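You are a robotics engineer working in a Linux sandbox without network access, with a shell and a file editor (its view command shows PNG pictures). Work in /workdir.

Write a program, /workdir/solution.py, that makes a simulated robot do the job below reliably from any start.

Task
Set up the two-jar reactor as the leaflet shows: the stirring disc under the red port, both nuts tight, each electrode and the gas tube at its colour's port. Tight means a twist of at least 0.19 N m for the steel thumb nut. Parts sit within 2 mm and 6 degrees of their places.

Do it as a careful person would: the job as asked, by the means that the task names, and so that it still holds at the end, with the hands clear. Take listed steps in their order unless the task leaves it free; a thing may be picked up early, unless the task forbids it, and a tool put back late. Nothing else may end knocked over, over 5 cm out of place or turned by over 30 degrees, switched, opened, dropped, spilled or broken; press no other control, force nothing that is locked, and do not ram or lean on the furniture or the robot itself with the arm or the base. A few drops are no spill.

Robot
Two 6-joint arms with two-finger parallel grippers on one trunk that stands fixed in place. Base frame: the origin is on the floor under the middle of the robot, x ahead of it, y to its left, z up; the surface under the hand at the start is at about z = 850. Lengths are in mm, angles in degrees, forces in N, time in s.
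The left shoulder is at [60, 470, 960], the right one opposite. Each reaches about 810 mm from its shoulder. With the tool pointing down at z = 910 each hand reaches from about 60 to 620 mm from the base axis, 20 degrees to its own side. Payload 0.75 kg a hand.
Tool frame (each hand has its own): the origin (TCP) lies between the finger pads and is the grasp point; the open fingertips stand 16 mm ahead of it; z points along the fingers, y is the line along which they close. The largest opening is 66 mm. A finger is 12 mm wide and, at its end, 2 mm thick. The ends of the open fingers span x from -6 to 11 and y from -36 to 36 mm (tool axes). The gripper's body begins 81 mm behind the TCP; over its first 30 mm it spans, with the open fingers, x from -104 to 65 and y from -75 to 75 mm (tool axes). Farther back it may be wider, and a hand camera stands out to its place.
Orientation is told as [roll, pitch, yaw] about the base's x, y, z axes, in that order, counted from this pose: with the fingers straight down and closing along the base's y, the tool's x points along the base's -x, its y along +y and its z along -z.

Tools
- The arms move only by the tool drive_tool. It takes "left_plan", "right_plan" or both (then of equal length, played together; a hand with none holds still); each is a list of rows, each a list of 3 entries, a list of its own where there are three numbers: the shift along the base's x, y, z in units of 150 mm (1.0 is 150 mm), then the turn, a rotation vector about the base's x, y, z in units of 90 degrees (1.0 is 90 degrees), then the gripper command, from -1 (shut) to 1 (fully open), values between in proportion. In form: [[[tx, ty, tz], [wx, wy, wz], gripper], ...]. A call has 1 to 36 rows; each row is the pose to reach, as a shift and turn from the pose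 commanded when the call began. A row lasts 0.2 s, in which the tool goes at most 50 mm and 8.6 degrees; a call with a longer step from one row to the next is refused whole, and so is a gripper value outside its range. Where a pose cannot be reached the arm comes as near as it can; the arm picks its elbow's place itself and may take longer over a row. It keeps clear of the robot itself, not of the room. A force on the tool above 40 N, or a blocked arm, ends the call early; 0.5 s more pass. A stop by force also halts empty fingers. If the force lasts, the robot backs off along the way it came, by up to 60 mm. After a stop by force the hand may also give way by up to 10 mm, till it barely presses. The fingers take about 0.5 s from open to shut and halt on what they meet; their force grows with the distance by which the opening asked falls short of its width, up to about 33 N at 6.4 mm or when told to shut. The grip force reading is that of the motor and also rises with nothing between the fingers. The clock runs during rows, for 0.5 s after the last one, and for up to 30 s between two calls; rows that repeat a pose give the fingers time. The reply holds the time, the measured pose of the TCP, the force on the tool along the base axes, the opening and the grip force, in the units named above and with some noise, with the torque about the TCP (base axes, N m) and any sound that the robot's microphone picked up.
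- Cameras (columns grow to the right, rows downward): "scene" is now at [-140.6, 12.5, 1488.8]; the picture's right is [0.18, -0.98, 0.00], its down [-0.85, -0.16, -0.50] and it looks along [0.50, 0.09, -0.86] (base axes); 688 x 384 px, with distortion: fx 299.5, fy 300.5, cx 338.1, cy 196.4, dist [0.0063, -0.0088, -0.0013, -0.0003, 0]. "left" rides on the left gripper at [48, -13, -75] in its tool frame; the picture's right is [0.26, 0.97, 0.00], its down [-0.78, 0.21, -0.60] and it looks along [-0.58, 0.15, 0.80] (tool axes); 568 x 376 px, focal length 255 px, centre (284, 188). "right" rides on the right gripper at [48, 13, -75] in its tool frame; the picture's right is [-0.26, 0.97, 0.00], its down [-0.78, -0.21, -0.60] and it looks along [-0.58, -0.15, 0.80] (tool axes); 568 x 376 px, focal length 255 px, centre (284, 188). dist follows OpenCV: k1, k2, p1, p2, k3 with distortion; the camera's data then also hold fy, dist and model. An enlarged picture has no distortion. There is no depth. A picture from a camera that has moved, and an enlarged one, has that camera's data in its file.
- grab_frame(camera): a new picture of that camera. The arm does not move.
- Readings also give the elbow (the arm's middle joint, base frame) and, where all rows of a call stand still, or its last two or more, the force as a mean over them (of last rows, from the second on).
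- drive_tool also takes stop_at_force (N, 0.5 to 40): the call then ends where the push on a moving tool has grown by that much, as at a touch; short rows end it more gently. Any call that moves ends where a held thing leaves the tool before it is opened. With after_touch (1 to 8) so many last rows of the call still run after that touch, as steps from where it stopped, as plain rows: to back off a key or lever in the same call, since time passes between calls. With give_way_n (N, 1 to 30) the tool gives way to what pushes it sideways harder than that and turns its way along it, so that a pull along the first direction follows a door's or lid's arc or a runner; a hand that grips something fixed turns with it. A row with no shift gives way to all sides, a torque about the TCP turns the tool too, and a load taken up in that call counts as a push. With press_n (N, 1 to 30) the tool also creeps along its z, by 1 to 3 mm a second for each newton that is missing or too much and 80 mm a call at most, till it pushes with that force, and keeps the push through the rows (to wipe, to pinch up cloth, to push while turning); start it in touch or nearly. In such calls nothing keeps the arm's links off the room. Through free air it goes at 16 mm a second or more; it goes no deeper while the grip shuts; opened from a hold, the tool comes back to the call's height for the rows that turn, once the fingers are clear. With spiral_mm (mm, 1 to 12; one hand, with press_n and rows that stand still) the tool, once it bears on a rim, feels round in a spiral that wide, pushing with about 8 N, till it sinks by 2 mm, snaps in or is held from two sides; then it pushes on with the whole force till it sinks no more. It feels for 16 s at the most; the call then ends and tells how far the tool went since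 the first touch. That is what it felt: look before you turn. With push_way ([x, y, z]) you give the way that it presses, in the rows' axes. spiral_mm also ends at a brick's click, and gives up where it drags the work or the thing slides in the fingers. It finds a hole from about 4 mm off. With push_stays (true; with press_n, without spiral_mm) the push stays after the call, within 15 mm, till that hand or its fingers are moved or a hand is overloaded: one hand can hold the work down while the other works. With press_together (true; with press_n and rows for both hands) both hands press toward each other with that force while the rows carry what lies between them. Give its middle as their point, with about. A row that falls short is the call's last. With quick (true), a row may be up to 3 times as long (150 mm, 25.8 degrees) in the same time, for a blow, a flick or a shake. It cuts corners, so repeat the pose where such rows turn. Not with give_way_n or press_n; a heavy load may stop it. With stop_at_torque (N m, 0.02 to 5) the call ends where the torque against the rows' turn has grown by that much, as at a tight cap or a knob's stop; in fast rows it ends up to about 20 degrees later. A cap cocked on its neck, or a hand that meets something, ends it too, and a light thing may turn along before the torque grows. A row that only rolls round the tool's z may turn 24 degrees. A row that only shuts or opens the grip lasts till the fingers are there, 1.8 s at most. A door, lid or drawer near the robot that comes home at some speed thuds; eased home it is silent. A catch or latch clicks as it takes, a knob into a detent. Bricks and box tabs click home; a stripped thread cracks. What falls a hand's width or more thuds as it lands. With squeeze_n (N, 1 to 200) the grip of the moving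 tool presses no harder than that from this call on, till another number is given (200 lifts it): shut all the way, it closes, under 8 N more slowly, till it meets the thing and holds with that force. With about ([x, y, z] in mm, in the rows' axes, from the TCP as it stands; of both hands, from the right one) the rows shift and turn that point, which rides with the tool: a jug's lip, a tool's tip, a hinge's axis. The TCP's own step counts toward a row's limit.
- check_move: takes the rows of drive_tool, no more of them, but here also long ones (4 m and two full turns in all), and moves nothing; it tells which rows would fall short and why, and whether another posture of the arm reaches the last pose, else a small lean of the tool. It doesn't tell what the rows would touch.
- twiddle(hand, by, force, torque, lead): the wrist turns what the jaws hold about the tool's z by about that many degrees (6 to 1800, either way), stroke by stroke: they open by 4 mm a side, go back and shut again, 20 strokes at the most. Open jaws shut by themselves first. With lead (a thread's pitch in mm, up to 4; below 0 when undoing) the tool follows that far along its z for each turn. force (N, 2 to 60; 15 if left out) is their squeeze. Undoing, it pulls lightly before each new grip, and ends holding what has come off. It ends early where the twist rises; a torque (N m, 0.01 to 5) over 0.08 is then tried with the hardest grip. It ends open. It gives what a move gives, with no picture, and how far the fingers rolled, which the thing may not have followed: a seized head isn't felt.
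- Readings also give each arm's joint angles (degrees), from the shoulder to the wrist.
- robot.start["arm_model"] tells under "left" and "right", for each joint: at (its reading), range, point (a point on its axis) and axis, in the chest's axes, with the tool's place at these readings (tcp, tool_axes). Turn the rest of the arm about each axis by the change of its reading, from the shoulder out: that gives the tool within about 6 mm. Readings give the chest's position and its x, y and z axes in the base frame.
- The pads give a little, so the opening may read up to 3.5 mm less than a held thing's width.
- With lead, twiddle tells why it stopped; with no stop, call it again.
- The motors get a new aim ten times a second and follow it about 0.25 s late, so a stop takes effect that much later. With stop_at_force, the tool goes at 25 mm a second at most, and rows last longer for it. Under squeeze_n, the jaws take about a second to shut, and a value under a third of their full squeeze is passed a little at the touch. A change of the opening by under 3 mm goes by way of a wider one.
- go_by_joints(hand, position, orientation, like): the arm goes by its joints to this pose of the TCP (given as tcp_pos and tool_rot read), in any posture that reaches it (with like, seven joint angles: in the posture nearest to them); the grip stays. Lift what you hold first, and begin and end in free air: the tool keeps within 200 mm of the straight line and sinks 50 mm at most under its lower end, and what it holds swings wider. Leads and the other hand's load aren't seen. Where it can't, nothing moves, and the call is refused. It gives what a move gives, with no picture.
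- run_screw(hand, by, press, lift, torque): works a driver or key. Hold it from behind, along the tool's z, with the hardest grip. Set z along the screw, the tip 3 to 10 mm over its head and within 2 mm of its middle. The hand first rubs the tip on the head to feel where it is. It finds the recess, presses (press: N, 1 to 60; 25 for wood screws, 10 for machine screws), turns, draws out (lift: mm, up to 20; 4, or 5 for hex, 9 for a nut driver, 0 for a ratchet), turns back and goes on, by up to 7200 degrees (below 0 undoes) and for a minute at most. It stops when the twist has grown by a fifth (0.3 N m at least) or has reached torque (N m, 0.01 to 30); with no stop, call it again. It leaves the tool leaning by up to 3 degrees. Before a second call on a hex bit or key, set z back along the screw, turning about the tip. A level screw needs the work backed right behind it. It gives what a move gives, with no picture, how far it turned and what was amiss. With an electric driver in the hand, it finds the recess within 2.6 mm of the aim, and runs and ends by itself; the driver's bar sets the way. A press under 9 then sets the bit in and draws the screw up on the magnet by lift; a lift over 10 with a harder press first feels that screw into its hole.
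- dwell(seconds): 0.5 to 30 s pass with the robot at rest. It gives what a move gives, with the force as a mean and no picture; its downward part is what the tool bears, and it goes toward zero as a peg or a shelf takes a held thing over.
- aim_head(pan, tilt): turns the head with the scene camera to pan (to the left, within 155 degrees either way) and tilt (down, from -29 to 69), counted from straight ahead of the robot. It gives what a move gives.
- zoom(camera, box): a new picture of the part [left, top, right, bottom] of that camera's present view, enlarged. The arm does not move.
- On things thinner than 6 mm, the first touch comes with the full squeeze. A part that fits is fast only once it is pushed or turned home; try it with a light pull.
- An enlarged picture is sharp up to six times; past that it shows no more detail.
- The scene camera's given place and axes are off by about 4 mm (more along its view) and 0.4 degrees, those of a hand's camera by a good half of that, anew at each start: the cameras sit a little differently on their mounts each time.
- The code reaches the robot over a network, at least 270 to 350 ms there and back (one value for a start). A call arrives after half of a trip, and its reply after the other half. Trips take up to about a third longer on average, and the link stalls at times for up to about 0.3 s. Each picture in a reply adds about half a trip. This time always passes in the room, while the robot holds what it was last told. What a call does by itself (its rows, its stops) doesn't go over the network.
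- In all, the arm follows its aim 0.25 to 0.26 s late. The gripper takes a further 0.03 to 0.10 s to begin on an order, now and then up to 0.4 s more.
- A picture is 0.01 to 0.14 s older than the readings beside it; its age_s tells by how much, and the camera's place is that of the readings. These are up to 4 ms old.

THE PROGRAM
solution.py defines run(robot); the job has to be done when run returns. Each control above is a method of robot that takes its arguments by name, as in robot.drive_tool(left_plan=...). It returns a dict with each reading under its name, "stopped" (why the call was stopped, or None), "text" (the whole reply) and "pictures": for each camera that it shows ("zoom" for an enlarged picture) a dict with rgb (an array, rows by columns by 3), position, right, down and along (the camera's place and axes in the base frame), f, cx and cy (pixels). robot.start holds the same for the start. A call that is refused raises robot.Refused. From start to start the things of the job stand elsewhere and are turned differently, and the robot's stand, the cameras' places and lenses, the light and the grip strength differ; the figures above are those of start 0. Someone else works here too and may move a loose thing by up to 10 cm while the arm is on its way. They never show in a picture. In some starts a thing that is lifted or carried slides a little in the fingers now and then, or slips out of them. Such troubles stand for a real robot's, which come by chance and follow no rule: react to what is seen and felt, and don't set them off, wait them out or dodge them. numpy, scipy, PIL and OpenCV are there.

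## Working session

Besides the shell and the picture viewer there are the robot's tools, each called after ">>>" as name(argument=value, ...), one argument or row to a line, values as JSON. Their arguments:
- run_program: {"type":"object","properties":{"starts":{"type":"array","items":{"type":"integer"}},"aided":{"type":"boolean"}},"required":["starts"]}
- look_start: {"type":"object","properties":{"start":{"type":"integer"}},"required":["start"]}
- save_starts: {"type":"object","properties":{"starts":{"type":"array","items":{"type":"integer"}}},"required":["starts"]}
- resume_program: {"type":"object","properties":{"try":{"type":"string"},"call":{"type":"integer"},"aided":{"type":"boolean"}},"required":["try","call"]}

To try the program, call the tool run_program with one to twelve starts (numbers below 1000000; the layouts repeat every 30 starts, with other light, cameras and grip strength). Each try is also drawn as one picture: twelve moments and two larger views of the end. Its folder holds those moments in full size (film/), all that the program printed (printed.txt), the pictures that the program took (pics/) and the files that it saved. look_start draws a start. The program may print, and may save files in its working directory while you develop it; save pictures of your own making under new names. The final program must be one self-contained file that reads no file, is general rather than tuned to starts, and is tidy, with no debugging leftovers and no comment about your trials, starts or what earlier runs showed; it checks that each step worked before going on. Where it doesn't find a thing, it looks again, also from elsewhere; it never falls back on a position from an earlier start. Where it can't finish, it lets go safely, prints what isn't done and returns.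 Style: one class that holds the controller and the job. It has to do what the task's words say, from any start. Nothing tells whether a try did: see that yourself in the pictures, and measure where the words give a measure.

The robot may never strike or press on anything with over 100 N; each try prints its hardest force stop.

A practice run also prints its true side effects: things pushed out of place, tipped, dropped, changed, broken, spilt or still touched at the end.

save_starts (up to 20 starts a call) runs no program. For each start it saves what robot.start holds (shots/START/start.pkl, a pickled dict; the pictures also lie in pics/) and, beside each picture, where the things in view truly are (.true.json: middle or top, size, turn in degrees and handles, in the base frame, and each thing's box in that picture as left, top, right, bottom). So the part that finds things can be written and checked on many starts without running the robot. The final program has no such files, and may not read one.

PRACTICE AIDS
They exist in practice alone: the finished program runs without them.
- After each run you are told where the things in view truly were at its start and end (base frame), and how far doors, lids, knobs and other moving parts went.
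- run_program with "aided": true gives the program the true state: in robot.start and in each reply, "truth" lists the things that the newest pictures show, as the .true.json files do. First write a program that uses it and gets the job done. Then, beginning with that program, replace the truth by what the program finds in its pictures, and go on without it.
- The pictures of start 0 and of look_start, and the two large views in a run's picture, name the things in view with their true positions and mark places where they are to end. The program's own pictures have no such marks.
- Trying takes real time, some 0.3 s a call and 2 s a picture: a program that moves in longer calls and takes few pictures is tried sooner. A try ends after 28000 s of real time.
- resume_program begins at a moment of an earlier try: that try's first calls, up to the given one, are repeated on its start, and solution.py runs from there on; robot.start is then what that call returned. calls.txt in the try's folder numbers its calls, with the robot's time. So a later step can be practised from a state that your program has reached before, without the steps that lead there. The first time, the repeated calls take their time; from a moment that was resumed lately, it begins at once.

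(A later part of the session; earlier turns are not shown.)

>>> run_program(
  starts=[51,52,54,55,70,73,76,60,62,63,65,67],
)

```text
start 51: the program ran to its end; ended at 1559 s after 936 calls; force stops 0; side effects: none; picture: runs/041_start51/film.png
truly, at the start (base frame, mm): cell jar middle [257.0, 190.0, 891.0], turned -90.0 degrees; sealing collar middle [229.0, 304.0, 863.0], turned -173.0 degrees; cell jar middle [355.0, 190.0, 891.0], turned -90.0 degrees; sealing collar middle [405.0, 439.0, 857.0], turned 130.0 degrees; stirring disc middle [337.0, 331.0, 861.0], turned 140.0 degrees; cell lid middle [243.0, -255.0, 861.0], turned -90.0 degrees; bushing middle [292.0, 267.0, 865.0], turned -127.0 degrees; bushing middle [451.0, -165.0, 859.0], turned -125.0 degrees; working electrode middle [380.0, -345.0, 912.0], turned -90.0 degrees; reference electrode middle [380.0, -165.0, 912.0], turned -90.0 degrees; counter electrode middle [380.0, -225.0, 912.0], turned -90.0 degrees; gas tube middle [380.0, -285.0, 915.0], turned -90.0 degrees; salt bridge middle [322.0, -255.0, 930.0], turned -90.0 degrees; steel thumb nut middle [376.0, 125.0, 862.0], turned 127.0 degrees; steel thumb nut middle [380.0, -95.0, 862.0], turned -90.0 degrees; set-up board middle [305.0, 10.0, 891.0], turned -90.0 degrees
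truly, at the end (base frame, mm): cell jar middle [285.0, -41.0, 905.0], turned -155.0 degrees; sealing collar middle [285.0, -41.0, 940.0], turned 64.0 degrees; cell jar middle [285.0, 62.0, 905.0], turned -24.0 degrees; sealing collar middle [284.0, 62.0, 940.0], turned 175.0 degrees; stirring disc middle [284.0, 62.0, 879.0], turned 138.0 degrees; cell lid middle [285.0, 10.0, 953.0], turned -90.0 degrees; bushing middle [299.0, 70.0, 958.0], turned -112.0 degrees; bushing middle [270.0, 68.0, 958.0], turned 23.0 degrees; working electrode middle [270.0, 68.0, 946.0], turned -151.0 degrees; reference electrode middle [299.0, 70.0, 946.0], turned -29.0 degrees; counter electrode middle [271.0, -49.0, 946.0], turned -60.0 degrees; gas tube middle [300.0, -50.0, 940.0], turned -20.0 degrees; salt bridge middle [285.0, 9.0, 955.0], turned -90.0 degrees; steel thumb nut middle [284.0, 108.0, 965.0], turned -140.0 degrees; steel thumb nut middle [285.0, -88.0, 965.0], turned -22.0 degrees; notebook middle [330.0, -695.0, 856.0], turned -94.0 degrees
truly, parts that move: stirring speed knob turns from 0 (shut) to 280 (open) degrees: 0 at the start, 0 to 0 on the way, 0 at the end
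A nut is tightened with 0.31 N m.
A nut is tightened with 0.30 N m.
All steps of the leaflet are done.
1558s 197 pics cpu 68

start 52: the program ran to its end; ended at 1991 s after 1161 calls; force stops 0; side effects: none; picture: runs/041_start52/film.png
truly, at the start (base frame, mm): cell jar middle [379.0, 233.0, 891.0], turned 129.0 degrees; sealing collar middle [413.0, 548.0, 857.0], turned -113.0 degrees; cell jar middle [505.0, 240.0, 891.0], turned -90.0 degrees; sealing collar middle [376.0, 340.0, 863.0], turned -82.0 degrees; stirring disc middle [439.0, 379.0, 861.0], turned 99.0 degrees; cell lid middle [393.0, -205.0, 861.0], turned -90.0 degrees; bushing middle [523.0, 388.0, 865.0], turned 167.0 degrees; bushing middle [354.0, 64.0, 865.0], turned 128.0 degrees; working electrode middle [530.0, -295.0, 912.0], turned -90.0 degrees; reference electrode middle [530.0, -115.0, 912.0], turned -90.0 degrees; counter electrode middle [530.0, -175.0, 912.0], turned -90.0 degrees; gas tube middle [530.0, -235.0, 915.0], turned -90.0 degrees; salt bridge middle [472.0, -205.0, 930.0], turned -90.0 degrees; steel thumb nut middle [502.0, 168.0, 862.0], turned 0.0 degrees; steel thumb nut middle [511.0, -27.0, 862.0], turned 5.0 degrees; notebook middle [480.0, -645.0, 856.0], turned -94.0 degrees
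truly, at the end (base frame, mm): cell jar middle [415.0, 4.0, 905.0], turned 68.0 degrees; sealing collar middle [421.0, 109.0, 940.0], turned -41.0 degrees; cell jar middle [421.0, 108.0, 905.0], turned -18.0 degrees; cell lid middle [419.0, 57.0, 953.0], turned -93.0 degrees; bushing middle [436.0, 116.0, 958.0], turned 109.0 degrees; bushing middle [408.0, 117.0, 958.0], turned -53.0 degrees; bushing middle [401.0, -1.0, 958.0], turned 43.0 degrees; working electrode middle [408.0, 117.0, 946.0], turned -179.0 degrees; reference electrode middle [436.0, 116.0, 946.0], turned -1.0 degrees; counter electrode middle [401.0, -2.0, 946.0], turned -137.0 degrees; gas tube middle [429.0, -3.0, 940.0], turned -138.0 degrees; salt bridge middle [418.0, 56.0, 955.0], turned -93.0 degrees; steel thumb nut middle [424.0, 154.0, 965.0], turned 111.0 degrees; steel thumb nut middle [412.0, -42.0, 965.0], turned 89.0 degrees; notebook middle [480.0, -645.0, 856.0], turned -94.0 degrees
Mishap: the lid does not sit right.
A nut is tightened with 0.30 N m.
A nut is tightened with 0.28 N m.
All steps of the leaflet are done.
1990s 232 pics cpu 86

start 54: the program ran to its end; ended at 1689 s after 936 calls; force stops 0; side effects: none; picture: runs/041_start54/film.png
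truly, at the start (base frame, mm): cell jar middle [260.0, 284.0, 891.0], turned -40.0 degrees; sealing collar middle [394.0, 447.0, 863.0], turned -36.0 degrees; cell jar middle [363.0, 257.0, 891.0], turned 19.0 degrees; sealing collar middle [363.0, 362.0, 863.0], turned -87.0 degrees; stirring disc middle [305.0, 412.0, 861.0], turned -90.0 degrees; cell lid middle [243.0, -205.0, 861.0], turned -90.0 degrees; bushing middle [208.0, 161.0, 865.0], turned 4.0 degrees; bushing middle [361.0, -32.0, 865.0], turned 103.0 degrees; working electrode middle [380.0, -295.0, 912.0], turned -90.0 degrees; reference electrode middle [380.0, -115.0, 912.0], turned -90.0 degrees; counter electrode middle [380.0, -175.0, 912.0], turned -90.0 degrees; gas tube middle [380.0, -235.0, 915.0], turned -90.0 degrees; salt bridge middle [322.0, -205.0, 930.0], turned -90.0 degrees; steel thumb nut middle [380.0, 165.0, 862.0], turned -90.0 degrees; steel thumb nut middle [380.0, -69.0, 862.0], turned 97.0 degrees; two-jar reactor leaflet middle [517.0, 140.0, 983.0], turned -90.0 degrees
truly, at the end (base frame, mm): cell jar middle [284.0, 7.0, 905.0], turned 3.0 degrees; sealing collar middle [285.0, 110.0, 940.0], turned 10.0 degrees; cell jar middle [285.0, 111.0, 905.0], turned 78.0 degrees; sealing collar middle [284.0, 7.0, 940.0], turned -43.0 degrees; cell lid middle [285.0, 59.0, 953.0], turned -91.0 degrees; bushing middle [299.0, 117.0, 958.0], turned 22.0 degrees; bushing middle [270.0, 0.0, 958.0], turned -117.0 degrees; bushing middle [271.0, 119.0, 958.0], turned -113.0 degrees; working electrode middle [271.0, 119.0, 946.0], turned -166.0 degrees; reference electrode middle [299.0, 117.0, 946.0], turned -87.0 degrees; counter electrode middle [270.0, 0.0, 946.0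], turned -60.0 degrees; gas tube middle [299.0, -1.0, 940.0], turned -45.0 degrees; salt bridge middle [285.0, 59.0, 955.0], turned -91.0 degrees; steel thumb nut middle [286.0, 158.0, 965.0], turned -171.0 degrees; steel thumb nut middle [284.0, -38.0, 965.0], turned 105.0 degrees; notebook middle [330.0, -645.0, 856.0], turned -94.0 degrees
truly, parts that move: heat knob turns from 0 (shut) to 280 (open) degrees: 0 at the start, 0 to 0 on the way, 0 at the end
A nut is tightened with 0.29 N m.
A nut is tightened with 0.32 N m.
All steps of the leaflet are done.
1688s 195 pics cpu 70

start 55: the program ran to its end; ended at 1622 s after 926 calls; force stops 0; side effects: none; picture: runs/041_start55/film.png
truly, at the start (base frame, mm): cell jar middle [292.0, 218.0, 891.0], turned 104.0 degrees; sealing collar middle [442.0, 465.0, 857.0], turned 114.0 degrees; cell jar middle [405.0, 190.0, 891.0], turned -90.0 degrees; sealing collar middle [378.0, 291.0, 863.0], turned -72.0 degrees; stirring disc middle [307.0, 439.0, 855.0], turned 11.0 degrees; cell lid middle [315.0, -343.0, 861.0], turned -81.0 degrees; bushing middle [268.0, -103.0, 865.0], turned -143.0 degrees; bushing middle [259.0, -64.0, 865.0], turned 164.0 degrees; bushing middle [395.0, -50.0, 865.0], turned 27.0 degrees; working electrode middle [430.0, -345.0, 912.0], turned -90.0 degrees; reference electrode middle [430.0, -165.0, 912.0], turned -90.0 degrees; counter electrode middle [430.0, -225.0, 912.0], turned -90.0 degrees; gas tube middle [430.0, -285.0, 915.0], turned -90.0 degrees; salt bridge middle [372.0, -255.0, 930.0], turned -90.0 degrees; steel thumb nut middle [430.0, 115.0, 862.0], turned -90.0 degrees; steel thumb nut middle [405.0, -97.0, 862.0], turned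 100.0 degrees
truly, at the end (base frame, mm): cell jar middle [335.0, -43.0, 905.0], turned 43.0 degrees; sealing collar middle [335.0, 62.0, 940.0], turned 159.0 degrees; cell jar middle [335.0, 62.0, 905.0], turned -29.0 degrees; sealing collar middle [335.0, -43.0, 940.0], turned -147.0 degrees; stirring disc middle [336.0, 61.0, 879.0], turned 12.0 degrees; cell lid middle [335.0, 9.0, 953.0], turned -90.0 degrees; bushing middle [321.0, 67.0, 958.0], turned -73.0 degrees; bushing middle [348.0, 67.0, 958.0], turned 157.0 degrees; bushing middle [321.0, -49.0, 958.0], turned -157.0 degrees; working electrode middle [321.0, 67.0, 946.0], turned -164.0 degrees; reference electrode middle [348.0, 67.0, 946.0], turned -1.0 degrees; counter electrode middle [321.0, -50.0, 946.0], turned -61.0 degrees; gas tube middle [349.0, -50.0, 940.0], turned -45.0 degrees; salt bridge middle [291.0, -63.0, 914.0], turned -90.0 degrees; steel thumb nut middle [335.0, 108.0, 965.0], turned -142.0 degrees; steel thumb nut middle [335.0, -88.0, 965.0], turned 167.0 degrees
A nut is tightened with 0.29 N m.
A nut is tightened with 0.31 N m.
Mishap: the bridge slipped out of the fingers.
Mishap: there is no way to take the bridge.
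Mishap: there is no way to take the bridge.
Mishap: there is no way to take the bridge.
Mishap: there is no way to take the bridge.
Stopped: 5 attempts have failed.
Not done: bridge
1618s 202 pics cpu 76

start 70: the program ran to its end; ended at 1915 s after 1109 calls; force stops 0; side effects: none; picture: runs/041_start70/film.png
truly, at the start (base frame, mm): cell jar middle [407.0, 240.0, 891.0], turned -90.0 degrees; sealing collar middle [391.0, 438.0, 863.0], turned -178.0 degrees; cell jar middle [505.0, 240.0, 891.0], turned -90.0 degrees; sealing collar middle [477.0, 460.0, 862.0], turned 5.0 degrees; stirring disc middle [446.0, 336.0, 861.0], turned 149.0 degrees; cell lid middle [401.0, -263.0, 861.0], turned 101.0 degrees; bushing middle [529.0, 348.0, 865.0], turned -33.0 degrees; working electrode middle [530.0, -295.0, 912.0], turned -90.0 degrees; reference electrode middle [530.0, -115.0, 912.0], turned -90.0 degrees; counter electrode middle [530.0, -175.0, 912.0], turned -90.0 degrees; gas tube middle [530.0, -235.0, 915.0], turned -90.0 degrees; salt bridge middle [472.0, -205.0, 930.0], turned -90.0 degrees; steel thumb nut middle [530.0, 165.0, 862.0], turned -90.0 degrees; steel thumb nut middle [530.0, -45.0, 862.0], turned -90.0 degrees; jar stand middle [435.0, 60.0, 913.0], turned -90.0 degrees; notebook middle [480.0, -645.0, 856.0], turned -94.0 degrees
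truly, at the end (base frame, mm): cell jar middle [415.0, 4.0, 905.0], turned -150.0 degrees; cell jar middle [420.0, 108.0, 905.0], turned -18.0 degrees; sealing collar middle [419.0, 108.0, 940.0], turned 95.0 degrees; stirring disc middle [419.0, 108.0, 879.0], turned -123.0 degrees; cell lid middle [418.0, 57.0, 953.0], turned -93.0 degrees; bushing middle [401.0, -2.0, 958.0], turned -70.0 degrees; bushing middle [436.0, 114.0, 958.0], turned -153.0 degrees; bushing middle [407.0, 116.0, 958.0], turned -152.0 degrees; working electrode middle [407.0, 116.0, 946.0], turned -154.0 degrees; reference electrode middle [436.0, 114.0, 946.0], turned -4.0 degrees; counter electrode middle [401.0, -2.0, 946.0], turned -153.0 degrees; gas tube middle [428.0, -4.0, 940.0], turned -138.0 degrees; salt bridge middle [417.0, 56.0, 955.0], turned -93.0 degrees; steel thumb nut middle [412.0, -42.0, 965.0], turned -90.0 degrees; steel thumb nut middle [422.0, 154.0, 965.0], turned -54.0 degrees; notebook middle [480.0, -645.0, 856.0], turned -94.0 degrees
A nut is tightened with 0.30 N m.
A nut is tightened with 0.30 N m.
All steps of the leaflet are done.
1914s 224 pics cpu 81

start 73: the program ran to its end; ended at 1878 s after 1097 calls; force stops 0; side effects: none; picture: runs/041_start73/film.png
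truly, at the start (base frame, mm): cell jar middle [407.0, 190.0, 891.0], turned -90.0 degrees; sealing collar middle [449.0, 304.0, 863.0], turned -91.0 degrees; cell jar middle [492.0, 195.0, 891.0], turned 100.0 degrees; sealing collar middle [377.0, 387.0, 863.0], turned -51.0 degrees; cell lid middle [373.0, -244.0, 861.0], turned -88.0 degrees; bushing middle [547.0, 174.0, 865.0], turned -1.0 degrees; bushing middle [352.0, 222.0, 865.0], turned 48.0 degrees; bushing middle [370.0, -50.0, 865.0], turned -140.0 degrees; working electrode middle [530.0, -345.0, 912.0], turned -90.0 degrees; reference electrode middle [530.0, -165.0, 912.0], turned -90.0 degrees; counter electrode middle [530.0, -225.0, 912.0], turned -90.0 degrees; gas tube middle [530.0, -285.0, 915.0], turned -90.0 degrees; salt bridge middle [472.0, -255.0, 930.0], turned -90.0 degrees; steel thumb nut middle [507.0, 17.0, 862.0], turned -87.0 degrees; steel thumb nut middle [511.0, -114.0, 862.0], turned 106.0 degrees; notebook middle [480.0, -695.0, 856.0], turned -94.0 degrees
truly, at the end (base frame, mm): cell jar middle [415.0, -45.0, 905.0], turned -154.0 degrees; sealing collar middle [415.0, -46.0, 940.0], turned 162.0 degrees; cell jar middle [419.0, 59.0, 905.0], turned 8.0 degrees; sealing collar middle [418.0, 59.0, 940.0], turned -127.0 degrees; stirring disc middle [419.0, 58.0, 879.0], turned -153.0 degrees; cell lid middle [417.0, 6.0, 953.0], turned -92.0 degrees; bushing middle [406.0, 65.0, 958.0], turned -15.0 degrees; bushing middle [433.0, 65.0, 958.0], turned 20.0 degrees; bushing middle [400.0, -53.0, 958.0], turned -105.0 degrees; working electrode middle [406.0, 65.0, 946.0], turned -149.0 degrees; reference electrode middle [433.0, 66.0, 946.0], turned -47.0 degrees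; counter electrode middle [399.0, -53.0, 946.0], turned -46.0 degrees; gas tube middle [428.0, -53.0, 940.0], turned -48.0 degrees; salt bridge middle [416.0, 6.0, 955.0], turned -92.0 degrees; steel thumb nut middle [422.0, 105.0, 965.0], turned -154.0 degrees; steel thumb nut middle [413.0, -91.0, 965.0], turned 170.0 degrees
A nut is tightened with 0.30 N m.
A nut is tightened with 0.28 N m.
All steps of the leaflet are done.
1877s 201 pics cpu 76

start 76: the program ran to its end; ended at 1851 s after 1122 calls; force stops 0; side effects: none; picture: runs/041_start76/film.png
truly, at the start (base frame, mm): cell jar middle [357.0, 290.0, 891.0], turned -90.0 degrees; sealing collar middle [468.0, 561.0, 857.0], turned -157.0 degrees; cell jar middle [455.0, 290.0, 891.0], turned -90.0 degrees; sealing collar middle [473.0, 441.0, 863.0], turned -5.0 degrees; stirring disc middle [399.0, 499.0, 861.0], turned -14.0 degrees; cell lid middle [350.0, -229.0, 861.0], turned -90.0 degrees; bushing middle [487.0, 110.0, 868.0], turned -90.0 degrees; bushing middle [302.0, 247.0, 865.0], turned 129.0 degrees; working electrode middle [480.0, -245.0, 912.0], turned -90.0 degrees; reference electrode middle [480.0, -65.0, 912.0], turned -90.0 degrees; counter electrode middle [480.0, -125.0, 912.0], turned -90.0 degrees; gas tube middle [480.0, -185.0, 915.0], turned -90.0 degrees; salt bridge middle [422.0, -155.0, 930.0], turned -90.0 degrees; steel thumb nut middle [480.0, 215.0, 862.0], turned -90.0 degrees; jar stand middle [385.0, 110.0, 913.0], turned -90.0 degrees; notebook middle [430.0, -595.0, 856.0], turned -94.0 degrees
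truly, at the end (base frame, mm): cell jar middle [371.0, 40.0, 905.0], turned -22.0 degrees; sealing collar middle [357.0, 143.0, 940.0], turned -102.0 degrees; cell jar middle [356.0, 143.0, 905.0], turned -7.0 degrees; sealing collar middle [371.0, 40.0, 940.0], turned -56.0 degrees; stirring disc middle [356.0, 145.0, 879.0], turned -6.0 degrees; cell lid middle [364.0, 92.0, 953.0], turned -82.0 degrees; bushing middle [357.0, 30.0, 958.0], turned -104.0 degrees; bushing middle [369.0, 152.0, 958.0], turned -40.0 degrees; bushing middle [341.0, 147.0, 958.0], turned -150.0 degrees; working electrode middle [341.0, 147.0, 946.0], turned -142.0 degrees; reference electrode middle [369.0, 152.0, 946.0], turned -106.0 degrees; counter electrode middle [357.0, 30.0, 946.0], turned -144.0 degrees; gas tube middle [386.0, 35.0, 940.0], turned -128.0 degrees; salt bridge middle [363.0, 91.0, 955.0], turned -82.0 degrees; steel thumb nut middle [350.0, 189.0, 965.0], turned -163.0 degrees; steel thumb nut middle [377.0, -5.0, 965.0], turned 13.0 degrees
A nut is tightened with 0.28 N m.
Mishap: the fingers missed the nut on its stud.
A nut is tightened with 0.29 N m.
All steps of the leaflet are done.
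1850s 212 pics cpu 76

start 60: the program ran to its end; ended at 1628 s after 968 calls; force stops 0; side effects: none; picture: runs/041_start60/film.png
truly, at the start (base frame, mm): cell jar middle [257.0, 287.0, 891.0], turned -3.0 degrees; sealing collar middle [342.0, 473.0, 857.0], turned 102.0 degrees; cell jar middle [341.0, 171.0, 891.0], turned 94.0 degrees; sealing collar middle [386.0, 379.0, 863.0], turned -17.0 degrees; stirring disc middle [323.0, 330.0, 861.0], turned 68.0 degrees; cell lid middle [243.0, -255.0, 861.0], turned -90.0 degrees; bushing middle [329.0, 226.0, 865.0], turned 105.0 degrees; bushing middle [214.0, 59.0, 865.0], turned 155.0 degrees; working electrode middle [380.0, -345.0, 912.0], turned -90.0 degrees; reference electrode middle [380.0, -165.0, 912.0], turned -90.0 degrees; counter electrode middle [380.0, -225.0, 912.0], turned -90.0 degrees; gas tube middle [380.0, -285.0, 915.0], turned -90.0 degrees; salt bridge middle [322.0, -255.0, 930.0], turned -90.0 degrees; steel thumb nut middle [368.0, 107.0, 862.0], turned 74.0 degrees; steel thumb nut middle [387.0, -117.0, 862.0], turned -25.0 degrees; set-up board middle [305.0, 10.0, 891.0], turned -90.0 degrees
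truly, at the end (base frame, mm): cell jar middle [286.0, -42.0, 905.0], turned -63.0 degrees; sealing collar middle [286.0, -42.0, 940.0], turned -65.0 degrees; cell jar middle [285.0, 62.0, 905.0], turned 157.0 degrees; sealing collar middle [285.0, 63.0, 940.0], turned 28.0 degrees; stirring disc middle [286.0, 63.0, 879.0], turned 71.0 degrees; cell lid middle [286.0, 10.0, 953.0], turned -90.0 degrees; bushing middle [300.0, 69.0, 958.0], turned 112.0 degrees; bushing middle [272.0, 68.0, 958.0], turned 157.0 degrees; working electrode middle [272.0, 68.0, 946.0], turned -152.0 degrees; reference electrode middle [300.0, 70.0, 946.0], turned -30.0 degrees; counter electrode middle [272.0, -50.0, 946.0], turned -56.0 degrees; gas tube middle [299.0, -50.0, 940.0], turned -44.0 degrees; salt bridge middle [286.0, 9.0, 955.0], turned -90.0 degrees; steel thumb nut middle [286.0, 108.0, 965.0], turned -173.0 degrees; steel thumb nut middle [286.0, -88.0, 965.0], turned 30.0 degrees; notebook middle [330.0, -695.0, 856.0], turned -94.0 degrees
A nut is tightened with 0.31 N m.
A nut is tightened with 0.30 N m.
Mishap: the bushing is not where it was.
All steps of the leaflet are done.
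1627s 220 pics cpu 89

start 62: the program ran to its end; ended at 936 s after 466 calls; force stops 4, the hardest at 44 N; side effects: none; picture: runs/041_start62/film.png
truly, at the start (base frame, mm): cell jar middle [357.0, 190.0, 891.0], turned -90.0 degrees; sealing collar middle [339.0, 317.0, 863.0], turned 94.0 degrees; cell jar middle [455.0, 190.0, 891.0], turned -90.0 degrees; sealing collar middle [431.0, 302.0, 863.0], turned -114.0 degrees; stirring disc middle [383.0, 408.0, 858.0], turned 29.0 degrees; cell lid middle [369.0, -293.0, 861.0], turned 91.0 degrees; bushing middle [454.0, -19.0, 864.0], turned -96.0 degrees; bushing middle [309.0, 107.0, 865.0], turned 59.0 degrees; reference electrode middle [480.0, -165.0, 912.0], turned -90.0 degrees; counter electrode middle [480.0, -225.0, 912.0], turned -90.0 degrees; gas tube middle [480.0, -285.0, 915.0], turned -90.0 degrees; salt bridge middle [422.0, -255.0, 930.0], turned -90.0 degrees; steel thumb nut middle [480.0, 115.0, 862.0], turned -90.0 degrees; steel thumb nut middle [458.0, -88.0, 862.0], turned 178.0 degrees; jar stand middle [385.0, 10.0, 913.0], turned -90.0 degrees; set-up board middle [405.0, 10.0, 891.0], turned -90.0 degrees
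truly, at the end (base frame, mm): cell jar middle [370.0, 132.0, 891.0], turned -83.0 degrees; sealing collar middle [339.0, 317.0, 863.0], turned 93.0 degrees; cell jar middle [455.0, 190.0, 891.0], turned -90.0 degrees; sealing collar middle [431.0, 302.0, 863.0], turned -114.0 degrees; stirring disc middle [383.0, 408.0, 858.0], turned 29.0 degrees; cell lid middle [322.0, -297.0, 861.0], turned 90.0 degrees; bushing middle [458.0, -19.0, 864.0], turned -83.0 degrees; bushing middle [309.0, 107.0, 865.0], turned 59.0 degrees; working electrode middle [480.0, -345.0, 912.0], turned -90.0 degrees; reference electrode middle [480.0, -165.0, 912.0], turned -90.0 degrees; counter electrode middle [480.0, -225.0, 912.0], turned -90.0 degrees; gas tube middle [480.0, -285.0, 915.0], turned -90.0 degrees; salt bridge middle [422.0, -255.0, 930.0], turned -90.0 degrees; steel thumb nut middle [480.0, 115.0, 862.0], turned -90.0 degrees; steel thumb nut middle [471.0, -91.0, 862.0], turned -158.0 degrees; jar stand middle [411.0, -22.0, 913.0], turned -83.0 degrees
truly, parts that move: heat knob turns from 0 (shut) to 280 (open) degrees: 0 at the start, 0 to 0 on the way, 0 at the end; stirring speed knob turns from 0 (shut) to 280 (open) degrees: 0 at the start, 0 to 0 on the way, 0 at the end
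Mishap: the fingers missed the nut.
Mishap: the bushing is not where it was.
Mishap: the fingers missed the nut.
Mishap: the fingers missed the nut.
Mishap: the fingers missed the nut.
Mishap: the jar is not where it was.
cut off at jar
934s 315 pics cpu 341

start 63: the program ran to its end; ended at 1609 s after 991 calls; force stops 0; side effects: none; picture: runs/041_start63/film.png
truly, at the start (base frame, mm): cell jar middle [357.0, 140.0, 891.0], turned -90.0 degrees; sealing collar middle [460.0, 226.0, 863.0], turned 175.0 degrees; cell jar middle [447.0, 149.0, 891.0], turned 96.0 degrees; sealing collar middle [379.0, 401.0, 857.0], turned -96.0 degrees; cell lid middle [356.0, -339.0, 861.0], turned 75.0 degrees; bushing middle [301.0, 221.0, 865.0], turned 172.0 degrees; bushing middle [307.0, 136.0, 865.0], turned -84.0 degrees; working electrode middle [480.0, -395.0, 912.0], turned -90.0 degrees; reference electrode middle [480.0, -215.0, 912.0], turned -90.0 degrees; counter electrode middle [480.0, -275.0, 912.0], turned -90.0 degrees; gas tube middle [480.0, -335.0, 915.0], turned -90.0 degrees; salt bridge middle [422.0, -305.0, 930.0], turned -90.0 degrees; steel thumb nut middle [471.0, 46.0, 862.0], turned -104.0 degrees; steel thumb nut middle [480.0, -145.0, 862.0], turned -90.0 degrees; jar stand middle [385.0, -40.0, 913.0], turned -90.0 degrees; set-up board middle [405.0, -40.0, 891.0], turned -90.0 degrees
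truly, at the end (base frame, mm): cell jar middle [385.0, -91.0, 905.0], turned -152.0 degrees; sealing collar middle [384.0, -92.0, 940.0], turned 71.0 degrees; cell jar middle [385.0, 13.0, 905.0], turned 6.0 degrees; sealing collar middle [384.0, 12.0, 940.0], turned 163.0 degrees; stirring disc middle [385.0, 11.0, 879.0], turned -83.0 degrees; cell lid middle [384.0, -40.0, 953.0], turned -90.0 degrees; bushing middle [370.0, 20.0, 958.0], turned 116.0 degrees; bushing middle [398.0, 19.0, 958.0], turned -165.0 degrees; bushing middle [371.0, -98.0, 958.0], turned 49.0 degrees; working electrode middle [370.0, 20.0, 946.0], turned -91.0 degrees; reference electrode middle [399.0, 19.0, 946.0], turned -108.0 degrees; counter electrode middle [371.0, -98.0, 946.0], turned -60.0 degrees; gas tube middle [398.0, -98.0, 940.0], turned -75.0 degrees; salt bridge middle [384.0, -40.0, 955.0], turned -90.0 degrees; steel thumb nut middle [385.0, -137.0, 965.0], turned -96.0 degrees; steel thumb nut middle [385.0, 59.0, 965.0], turned -20.0 degrees
Mishap: the disc is not where it was.
A nut is tightened with 0.28 N m.
A nut is tightened with 0.28 N m.
All steps of the leaflet are done.
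1609s 218 pics cpu 80

start 65: the program ran to its end; ended at 1712 s after 1033 calls; force stops 0; side effects: none; picture: runs/041_start65/film.png
truly, at the start (base frame, mm): cell jar middle [357.0, 190.0, 891.0], turned -90.0 degrees; sealing collar middle [339.0, 351.0, 863.0], turned 21.0 degrees; cell jar middle [446.0, 224.0, 891.0], turned 138.0 degrees; sealing collar middle [488.0, 374.0, 863.0], turned -75.0 degrees; stirring disc middle [371.0, 459.0, 855.0], turned 46.0 degrees; cell lid middle [319.0, -252.0, 861.0], turned -90.0 degrees; bushing middle [447.0, 4.0, 865.0], turned 49.0 degrees; bushing middle [389.0, -152.0, 865.0], turned 126.0 degrees; bushing middle [552.0, -163.0, 859.0], turned 75.0 degrees; working electrode middle [480.0, -345.0, 912.0], turned -90.0 degrees; reference electrode middle [480.0, -165.0, 912.0], turned -90.0 degrees; counter electrode middle [480.0, -225.0, 912.0], turned -90.0 degrees; gas tube middle [480.0, -285.0, 915.0], turned -90.0 degrees; salt bridge middle [422.0, -255.0, 930.0], turned -90.0 degrees; steel thumb nut middle [478.0, 126.0, 862.0], turned 101.0 degrees; steel thumb nut middle [457.0, -94.0, 862.0], turned -20.0 degrees
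truly, at the end (base frame, mm): cell jar middle [384.0, -43.0, 905.0], turned -144.0 degrees; sealing collar middle [384.0, -43.0, 940.0], turned -84.0 degrees; cell jar middle [385.0, 61.0, 905.0], turned -166.0 degrees; sealing collar middle [385.0, 60.0, 940.0], turned -31.0 degrees; cell lid middle [384.0, 8.0, 953.0], turned -90.0 degrees; bushing middle [399.0, 66.0, 958.0], turned 112.0 degrees; bushing middle [371.0, 68.0, 958.0], turned 159.0 degrees; bushing middle [370.0, -51.0, 958.0], turned -46.0 degrees; working electrode middle [372.0, 68.0, 946.0], turned -140.0 degrees; reference electrode middle [399.0, 66.0, 946.0], turned -45.0 degrees; counter electrode middle [370.0, -51.0, 946.0], turned -45.0 degrees; gas tube middle [398.0, -51.0, 940.0], turned -46.0 degrees; salt bridge middle [385.0, 8.0, 955.0], turned -90.0 degrees; steel thumb nut middle [385.0, 107.0, 965.0], turned 8.0 degrees; steel thumb nut middle [384.0, -89.0, 965.0], turned 20.0 degrees; notebook middle [430.0, -695.0, 856.0], turned -94.0 degrees
A nut is tightened with 0.32 N m.
A nut is tightened with 0.28 N m.
All steps of the leaflet are done.
1712s 202 pics cpu 74

start 67: the program ran to its end; ended at 1647 s after 978 calls; force stops 0; side effects: none; picture: runs/041_start67/film.png
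truly, at the start (base frame, mm): cell jar middle [221.0, 399.0, 891.0], turned 99.0 degrees; sealing collar middle [229.0, 507.0, 862.0], turned 49.0 degrees; cell jar middle [355.0, 290.0, 891.0], turned -90.0 degrees; sealing collar middle [306.0, 397.0, 863.0], turned -152.0 degrees; stirring disc middle [338.0, 511.0, 855.0], turned -166.0 degrees; cell lid middle [243.0, -155.0, 861.0], turned -90.0 degrees; bushing middle [204.0, 311.0, 865.0], turned 76.0 degrees; bushing middle [220.0, 110.0, 865.0], turned 145.0 degrees; bushing middle [351.0, 96.0, 865.0], turned 137.0 degrees; working electrode middle [380.0, -245.0, 912.0], turned -90.0 degrees; reference electrode middle [380.0, -65.0, 912.0], turned -90.0 degrees; counter electrode middle [380.0, -125.0, 912.0], turned -90.0 degrees; gas tube middle [380.0, -185.0, 915.0], turned -90.0 degrees; salt bridge middle [322.0, -155.0, 930.0], turned -90.0 degrees; steel thumb nut middle [380.0, 215.0, 862.0], turned -90.0 degrees; steel thumb nut middle [365.0, 7.0, 862.0], turned 44.0 degrees
truly, at the end (base frame, mm): cell jar middle [284.0, 161.0, 905.0], turned -16.0 degrees; cell jar middle [280.0, 57.0, 905.0], turned -47.0 degrees; cell lid middle [281.0, 108.0, 953.0], turned -93.0 degrees; bushing middle [297.0, 166.0, 958.0], turned 110.0 degrees; bushing middle [265.0, 50.0, 958.0], turned 153.0 degrees; bushing middle [271.0, 167.0, 958.0], turned -72.0 degrees; working electrode middle [271.0, 167.0, 946.0], turned -148.0 degrees; reference electrode middle [297.0, 166.0, 946.0], turned -34.0 degrees; counter electrode middle [265.0, 51.0, 946.0], turned 178.0 degrees; gas tube middle [293.0, 48.0, 940.0], turned -153.0 degrees; salt bridge middle [282.0, 109.0, 955.0], turned -93.0 degrees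; steel thumb nut middle [286.0, 207.0, 965.0], turned -173.0 degrees; steel thumb nut middle [277.0, 11.0, 965.0], turned 87.0 degrees; notebook middle [330.0, -595.0, 856.0], turned -94.0 degrees; medium stir bar middle [534.0, -535.0, 858.0], turned -96.0 degrees; long stir bar middle [550.0, -535.0, 858.0], turned -88.0 degrees
Mishap: the jar slipped out of the fingers.
Mishap: the disc slipped out of the fingers.
A nut is tightened with 0.30 N m.
A nut is tightened with 0.29 N m.
All steps of the leaflet are done.
1646s 201 pics cpu 86
```

```bash
cd /workdir/runs; for s in 55 62 76 52 67; do cp -r 041_start$s ../keep/; done; grep -v checkpoint 041_start62/log.txt | cut -c1-200 | awk '$1<175' 
```

```text
5 11s board [390.8 8.0 857.4 -0.2 -0.1 0.2] 0.69
7 16s look l sc 0.75 n 1029 [-5.4 -1.3 -0.9 -0.6 0.2 0.4]
8 16s see_collar sc 0.88 n 176 [0.7 -0.0 0.0 -0.2 0.1 0.0] True [46.7 293.0 0.0 -0.2 0.1 0.0] 0.82
9 16s see_collar sc 0.87 n 110 [1.3 2.9 0.1 -0.2 0.1 0.0] True [-45.7 307.8 0.1 -0.2 0.1 0.0] 0.47
10 16s see_jar sc 0.83 n 190 [-1.7 -1.3 0.1 0.1 -0.1 0.0] True [-27.6 180.8 0.1 0.1 -0.1 0.0] 0.44
11 16s see_jar sc 0.26 n 190 [-3.9 2.9 0.0 0.0 -0.1 0.0] False [12.2 229.9 0.0 0.0 -0.1 0.0] 0.38
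12 16s see_jar sc 0.34 n 126 [-0.5 1.1 0.1 -0.0 -0.0 -0.0] False [-59.5 243.1 0.1 -0.0 -0.0 -0.0] 0.33
13 16s see_nut sc 0.83 n 57 [1.1 0.3 0.0 -0.0 -0.0 0.0] True [73.1 -97.7 0.0 -0.0 -0.0 0.0] 0.74
14 16s see_nut sc 0.89 n 94 [1.3 1.7 0.1 -0.0 -0.0 -0.0] True [95.3 105.7 0.1 -0.0 -0.0 -0.0] 0.71
15 16s see_bushing sc 0.42 n 75 [2.1 1.7 0.0 -0.0 0.0 0.0] False [62.1 -26.3 0.0 -0.0 0.0 0.0] 0.32
17 25s look l sc 0.79 n 877 [-0.3 -0.0 -0.2 -0.0 -0.0 -0.0]
18 25s see_jar sc 0.74 n 190 [-2.4 -1.5 0.0 0.0 -0.1 0.0] True [70.6 180.5 0.0 0.0 -0.1 0.0] 0.45
19 25s see_disc sc 0.76 n 59 [-0.7 -3.6 -0.6 -0.3 -0.4 0.0] True [-0.7 398.4 -3.6 -17.7 -0.4 0.0] 0.75
20 25s see_bushing sc 0.95 n 111 [0.4 -0.5 -0.1 0.0 -0.1 0.0] True [-75.6 97.5 -0.1 0.0 -0.1 0.0] 0.75
21 25s see_bushing sc 0.39 n 123 [-0.3 0.7 0.0 -0.0 -0.0 -0.0] False [-104.3 270.7 -6.0 -0.0 -0.0 -0.0] 0.32
22 25s see_bushing sc 0.95 n 111 [-5.7 -10.5 -0.1 0.1 -0.1 -0.4] True [-75.6 97.6 -0.1 0.1 -0.1 -0.4] 0.32
23 25s see_bushing sc 0.39 n 132 [1.4 -1.5 -0.0 -0.0 -0.0 -0.0] False [-8.6 382.5 -0.0 -0.0 -0.0 -0.0] 0.30
25 32s look l sc 0.87 n 243 [-0.6 1.0 0.1 0.0 0.0 -0.0]
26 32s see_bushing sc 0.20 n 105 [-0.5 0.5 -0.0 -0.0 -0.0 0.0] False [153.5 300.5 -6.0 -0.0 -0.0 0.0] 0.26
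27 32s see_bushing sc 0.36 n 90 [-1.0 -5.1 0.1 -0.0 -0.0 -0.0] False [31.0 112.9 0.1 -0.0 -0.0 -0.0] 0.25
27 32s fingers sc 0.91 n 270 [-1.8 -2.0 -0.1 0.1 -0.0 -0.0]
30 42s look r sc 0.75 n 1141 [-5.9 -3.7 1.8 -1.2 0.0 -3.4]
31 42s see_bushing sc 0.30 n 131 [0.6 -0.6 0.0 0.0 0.0 0.0] False [-5.4 -240.6 0.0 0.0 0.0 0.0] 0.52
32 42s see_bushing sc 0.35 n 130 [1.4 -0.7 0.0 0.0 -0.0 -0.0] False [-32.6 -240.7 0.0 0.0 -0.0 -0.0] 0.51
33 42s see_bushing sc 0.43 n 124 [2.3 0.4 0.0 -0.0 0.0 0.0] False [60.3 -27.6 0.0 -0.0 0.0 0.0] 0.41
34 42s see_bushing sc 0.35 n 89 [2.3 -5.7 0.1 0.0 -0.0 -0.0] False [24.3 -141.7 0.1 0.0 -0.0 -0.0] 0.31
36 48s look r sc 0.74 n 1011 [1.0 0.0 0.5 -0.1 -0.1 0.1]
37 48s see_lid sc 1.00 n 530 [0.4 0.1 0.2 -0.1 -0.1 0.5] True [-15.6 -302.9 0.2 0.1 0.1 -179.5] 0.92
38 48s see_green sc 0.80 n 105 [1.1 0.2 -0.0 0.1 -0.1 -0.0] True [96.2 -174.8 5.0 0.1 -0.1 -0.0] 0.39
39 48s see_yellow sc 0.79 n 103 [1.0 -0.0 0.0 0.1 -0.0 -0.0] True [96.0 -235.0 5.0 0.1 -0.0 -0.0] 0.31
40 48s see_bushing sc 0.41 n 124 [-0.7 1.4 -0.0 0.0 0.0 0.0] False [137.3 -138.6 -6.0 0.0 0.0 0.0] 0.33
41 48s see_bushing sc 0.32 n 81 [0.3 1.6 -0.1 -0.0 -0.0 -0.0] False [20.3 -400.4 -6.1 -0.0 -0.0 -0.0] 0.26
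43 55s look r sc 0.83 n 342 [-0.3 -0.1 -0.3 0.0 0.1 0.1]
44 55s see_blue sc 0.81 n 116 [0.6 0.1 0.0 -0.0 -0.1 0.0] True [95.6 -295.0 7.0 -0.0 -0.1 0.0] 0.43
45 55s see_bridge sc 0.79 n 195 [0.0 0.4 -0.2 -0.1 -0.1 -0.1] True [37.1 -264.7 14.8 -0.1 -0.1 -0.1] 0.49
46 55s see_bushing sc 0.29 n 130 [0.1 2.2 0.1 -0.0 -0.0 0.0] False [66.1 -29.9 0.1 -0.0 -0.0 0.0] 0.27
46 55s fingers sc 0.93 n 270 [2.5 -0.9 -3.7 -0.0 0.0 -0.0]
48 67s look r sc 0.76 n 496 [4.4 4.3 -0.0 -0.4 -0.0 0.1]
49 67s see_red sc 0.79 n 105 [-0.3 -3.0 -0.1 0.1 0.0 0.0] True [94.7 -357.9 4.9 0.1 0.0 0.0] 0.08
50 67s see_bushing sc 0.87 n 130 [2.8 13.9 0.4 -0.0 0.1 -0.0] True [136.8 -238.1 -5.6 -0.0 0.1 -0.0] 0.46
51 67s see_bushing sc 0.81 n 76 [0.9 2.3 0.1 0.0 0.0 -0.0] True [136.9 -237.7 -5.9 0.0 0.0 -0.0] 0.44
52 67s see_bushing sc 0.31 n 101 [-1.0 1.6 0.0 -0.0 -0.0 0.0] False [117.0 -388.4 -6.0 -0.0 -0.0 0.0] 0.39
53 67s see_bushing sc 0.34 n 129 [-0.9 -0.2 -0.0 0.0 0.0 -0.0] False [233.1 -282.2 -6.0 0.0 0.0 -0.0] 0.34
55 76s look r sc 0.82 n 949 [0.3 0.4 0.3 -0.0 -0.0 -0.0]
56 76s see_bushing sc 0.65 n 120 [1.1 0.3 0.0 0.0 0.0 -0.0] False [51.1 -27.7 0.0 0.0 0.0 -0.0] 0.52
57 76s see_bushing sc 0.42 n 132 [-3.4 1.8 -0.2 -0.0 -0.0 0.0] False [60.6 -28.2 -0.2 -0.0 -0.0 0.0] 0.38
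60 84s look l sc 0.93 n 104 [0.2 -0.0 -0.3 -0.0 0.0 -0.0]
61 84s see_bushing sc 0.39 n 117 [1.1 0.0 -0.0 0.0 0.0 0.0] False [-98.9 484.0 -6.0 0.0 0.0 0.0] 0.33
62 84s see_bushing sc 0.28 n 110 [-0.5 -6.3 -0.0 0.0 -0.0 0.0] False [-20.5 399.7 -6.0 0.0 -0.0 0.0] 0.31
63 84s see_bushing sc 0.21 n 103 [-3.4 -0.1 -0.0 0.0 -0.0 0.0] False [-39.4 401.9 -6.0 0.0 -0.0 0.0] 0.29
64 84s see_bushing sc 0.33 n 110 [-3.4 -2.4 -0.0 0.0 0.0 -0.0] False [14.6 399.6 -6.0 0.0 0.0 -0.0] 0.27
66 91s look l sc 1.00 n 137 [0.0 -0.1 -0.1 -0.0 -0.0 -0.0]
67 91s see_bushing sc 0.48 n 122 [-4.9 -10.0 0.2 0.1 0.0 0.0] False [-76.9 102.0 0.2 0.1 0.0 0.0] 0.43
68 91s see_bushing sc 0.35 n 120 [4.0 -0.2 0.0 -0.0 -0.0 0.0] False [-106.0 355.8 -6.0 -0.0 -0.0 0.0] 0.31
69 91s see_bushing sc 0.26 n 110 [-0.7 -0.3 -0.0 0.0 0.0 -0.0] False [153.3 299.7 -6.0 0.0 0.0 -0.0] 0.27
70 91s see_bushing sc 0.36 n 66 [-1.7 2.4 -0.1 -0.0 0.0 0.0] False [126.3 122.4 -6.1 -0.0 0.0 0.0] 0.26
73 102s look r sc 0.79 n 586 [5.0 -0.3 1.3 -0.0 -0.2 -0.1]
74 102s see_bushing sc 0.27 n 118 [0.4 0.3 -0.0 -0.0 -0.0 0.0] False [118.4 -243.7 -0.0 -0.0 -0.0 0.0] 0.30
76 105s look r sc 0.93 n 250 [0.4 -0.0 -0.3 0.0 0.1 -0.0]
77 105s see_bushing sc 0.46 n 95 [1.5 1.1 -0.0 0.0 -0.0 0.0] False [-20.7 -239.9 10.1 0.0 -0.0 0.0] 0.53
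78 105s see_bushing sc 0.39 n 112 [-1.4 -1.1 -0.0 -0.0 -0.0 -0.0] False [176.6 -213.1 -6.0 -0.0 -0.0 -0.0] 0.38
79 105s see_bushing sc 0.31 n 109 [0.9 1.1 -0.0 0.0 -0.0 0.0] False [118.9 -242.9 -0.0 0.0 -0.0 0.0] 0.36
80 105s see_bushing sc 0.24 n 110 [1.0 -0.5 -0.0 -0.0 0.0 0.0] False [119.0 -256.5 -0.0 -0.0 0.0 0.0] 0.35
81 105s see_bushing sc 0.67 n 129 [0.4 -0.2 -0.0 -0.1 0.0 -3.4] True [-94.9 -148.5 2.0 -1.5 89.9 -104.9] 0.52
81 105s pull right [-29.0 -362.1 28.0 180.0 25.0 150.0] 4.93 [-45.0 0.0 0.0]
83 117s look r sc 0.89 n 118 [1.5 0.1 2.1 0.1 -0.1 -0.0]
84 117s see_lid sc 0.99 n 419 [1.0 -0.8 -0.1 0.1 -0.0 -0.0] True [-14.7 -303.8 0.1 -0.0 0.1 -179.5] 0.92
90 132s dragged [-40.9 -2.4 0.0 0.1 -0.5 -0.1] [7.7 1.3 4.7] None
93 136s look r sc 0.82 n 116 [-0.1 0.1 -0.0 -0.0 0.0 0.0]
94 136s see_lid sc 1.00 n 476 [-0.8 3.6 -0.2 0.0 -0.0 -1.0] True [-39.4 -309.2 -0.1 -0.1 0.1 162.1] 0.92
94 136s pull right [-34.4 -248.8 27.7 180.0 25.0 180.0] 2.89 [-45.0 0.0 0.0]
96 139s look r sc 0.89 n 150 [-0.3 -0.4 0.2 0.0 -0.0 -0.0]
97 139s see_lid sc 0.99 n 503 [-0.1 -0.4 -0.0 0.0 0.1 0.0] True [-39.4 -309.6 -0.1 -0.0 0.0 162.1] 0.92
102 152s dragged [-38.6 -3.3 -0.6 0.2 -0.6 -0.2] [6.0 1.7 3.5] None
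105 156s look r sc 0.90 n 159 [0.0 0.0 -0.0 0.0 -0.0 -0.0]
106 156s see_lid sc 1.00 n 508 [1.2 5.2 0.1 -0.0 0.0 3.1] True [-60.8 -307.0 -0.0 -0.0 -0.0 -179.6] 0.92
106 156s plan nut left 40 13.13 [73.1 -97.7 0.0 -0.0 -0.0 0.0] [-64.0 -40.0 0.0 0.0 0.0 0.0] 0
109 167s look l sc 0.68 n 327 [-3.3 -1.4 0.5 0.1 0.2 -0.2]
110 167s see_nut sc 0.69 n 94 [0.1 -0.2 0.1 -0.0 -0.0 0.0] True [73.2 -98.0 0.1 -0.0 -0.1 0.0] 0.74
113 172s see_nut sc 0.10 n 93 [0.7 0.5 -0.0 -0.0 0.0 -0.0] False [73.9 -97.5 0.1 -0.0 -0.0 0.0] 0.74
115 175s look l sc 0.41 n 345 [0.1 -0.0 0.1 0.0 -0.0 -0.0]
116 175s see_nut sc 0.52 n 94 [12.5 -1.5 0.6 0.0 -0.1 0.0] True [85.6 -99.5 0.8 -0.0 -0.1 0.0] 0.74
119 179s see_nut sc 0.63 n 93 [0.2 0.3 -0.0 0.1 0.1 0.0] True [85.8 -99.2 0.8 0.1 -0.1 0.0] 0.74
131 202s grip [3.9 -2.1 10.2 -1.3 -0.6 0.5] 0.00
133 205s trouble the fingers missed the nut
135 211s slid sc 0.87 n 752 [-0.0 -0.0 0.0 -0.0 0.0 -0.0] sc 0.87 n 750 [0.0 -0.1 0.0 -0.0 0.0 -0.0]
137 221s look r sc 0.42 n 589 [0.2 0.2 0.1 -0.1 0.0 -0.0]
138 221s see_nut sc 0.86 n 92 [0.6 -0.6 0.0 0.0 -0.0 0.0] True [86.6 -100.6 0.0 0.0 -0.0 0.0] 0.87
138 221s plan bushing right -90 47.82 [-94.9 -148.5 2.0 -1.5 89.9 -104.9] [-54.8 -127.7 8.0 90.0 -75.0 -130.0] 0
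141 240s look r sc 0.28 n 873 [0.6 -0.0 -0.3 -0.1 0.1 -0.1]
142 240s see_bushing sc 0.23 n 123 [-1.7 4.5 -0.0 0.0 0.0 -1.3] False [-109.5 -153.8 2.0 -1.4 89.9 6.5] 0.52
144 246s look r sc 0.33 n 1134 [0.4 -0.2 -0.4 -0.1 0.1 -0.1]
145 246s see_bushing sc 0.31 n 123 [-1.2 -2.8 -0.0 -0.0 0.0 -0.6] False [-109.0 -161.2 2.0 -1.6 89.9 7.0] 0.52
145 246s trouble the bushing is not where it was
147 254s slid sc 0.87 n 753 [0.0 -0.0 0.0 -0.0 0.0 -0.0] sc 0.87 n 751 [0.0 -0.1 0.0 -0.0 0.0 -0.0]
149 263s look r sc 0.63 n 328 [-0.0 0.0 -0.1 0.0 0.0 -0.0]
150 263s see_bushing sc 0.47 n 123 [1.3 -0.8 0.0 0.0 -0.0 0.0] False [-84.0 -243.9 10.1 0.0 -0.0 0.0] 0.70
151 263s see_bushing sc 0.42 n 124 [2.0 -0.6 0.1 -0.0 -0.0 0.0] False [-57.3 -243.5 10.1 -0.0 -0.0 0.0] 0.66
152 263s see_bushing sc 0.39 n 129 [-0.5 -0.1 0.0 -0.0 -0.0 -0.0] False [-85.0 -353.3 10.0 -0.0 -0.0 -0.0] 0.53
153 263s see_bushing sc 0.38 n 134 [1.8 1.5 0.1 -0.0 0.0 -0.0] False [109.8 -128.5 0.1 -0.0 0.0 -0.0] 0.41
154 263s see_bushing sc 0.42 n 130 [4.3 1.7 0.1 0.0 0.0 0.2] False [-37.3 -245.4 18.1 6.1 90.0 171.2] 0.50
155 263s see_bushing sc 0.43 n 133 [-2.2 0.1 -0.1 -0.0 -0.0 0.0] False [-78.3 -374.9 17.9 178.4 90.0 -84.0] 0.50
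156 263s see_bushing sc 0.45 n 123 [-1.1 2.8 -0.1 0.0 0.0 -0.1] False [-90.4 -242.3 18.0 180.0 90.0 179.8] 0.49
157 263s see_bushing sc 0.40 n 99 [1.1 -0.4 0.0 -0.0 0.0 1.3] False [99.1 -130.7 8.0 -179.7 90.0 -178.4] 0.45
159 282s look r sc 0.29 n 844 [0.6 -0.2 0.2 -0.0 -0.0 -0.1]
160 282s see_bushing sc 0.54 n 109 [0.0 0.1 -0.0 -0.0 0.1 0.0] False [-44.4 -368.7 10.0 -0.0 0.1 0.0] 0.77
161 282s see_bushing sc 0.46 n 122 [-1.2 1.5 0.1 -0.0 0.0 -0.0] False [-50.4 -257.4 10.1 -0.0 0.0 -0.0] 0.76
162 282s see_bushing sc 0.56 n 111 [-0.8 1.3 0.1 -0.0 0.0 -0.0] False [-71.2 -367.7 10.0 -0.0 0.0 -0.0] 0.73
163 282s see_bushing sc 0.49 n 123 [0.6 1.2 0.0 -0.0 0.0 -0.0] False [-72.6 -255.8 10.1 -0.0 0.0 -0.0] 0.70
164 282s see_bushing sc 0.65 n 130 [1.7 -0.7 -0.0 0.0 0.1 0.3] False [-51.6 -253.6 18.0 179.6 89.9 179.9] 0.58
165 282s see_bushing sc 0.68 n 129 [1.4 -0.2 0.0 0.0 -0.0 0.2] False [-51.0 -369.1 18.0 0.1 90.0 0.3] 0.57
166 282s see_bushing sc 0.44 n 124 [0.7 0.2 -0.0 0.0 -0.0 -0.1] False [-74.9 -264.7 18.0 -22.2 90.0 60.2] 0.51
167 282s see_bushing sc 0.61 n 129 [-0.7 0.5 -0.0 0.0 0.1 0.4] False [-51.8 -270.4 18.0 179.7 89.9 -179.9] 0.49
170 306s look r sc 0.41 n 599 [0.1 0.1 -0.0 -0.0 0.0 -0.0]
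171 306s see_bushing sc 0.43 n 112 [1.3 -3.2 0.1 0.0 0.0 -0.0] False [-35.3 -353.9 10.0 0.0 0.0 -0.0] 0.55
172 306s see_bushing sc 0.39 n 132 [1.0 1.7 -0.1 0.0 0.0 -0.0] False [-61.5 -351.3 9.9 0.0 0.0 -0.0] 0.52
173 306s see_bushing sc 0.13 n 133 [0.8 0.6 -0.0 -0.0 0.0 0.0] False [-49.8 -332.3 9.9 -0.0 0.0 0.0] 0.34
174 306s see_bushing sc 0.11 n 94 [-5.7 -0.8 0.0 0.0 -0.0 0.0] False [86.3 -134.8 0.0 0.0 -0.0 0.0] 0.32
```

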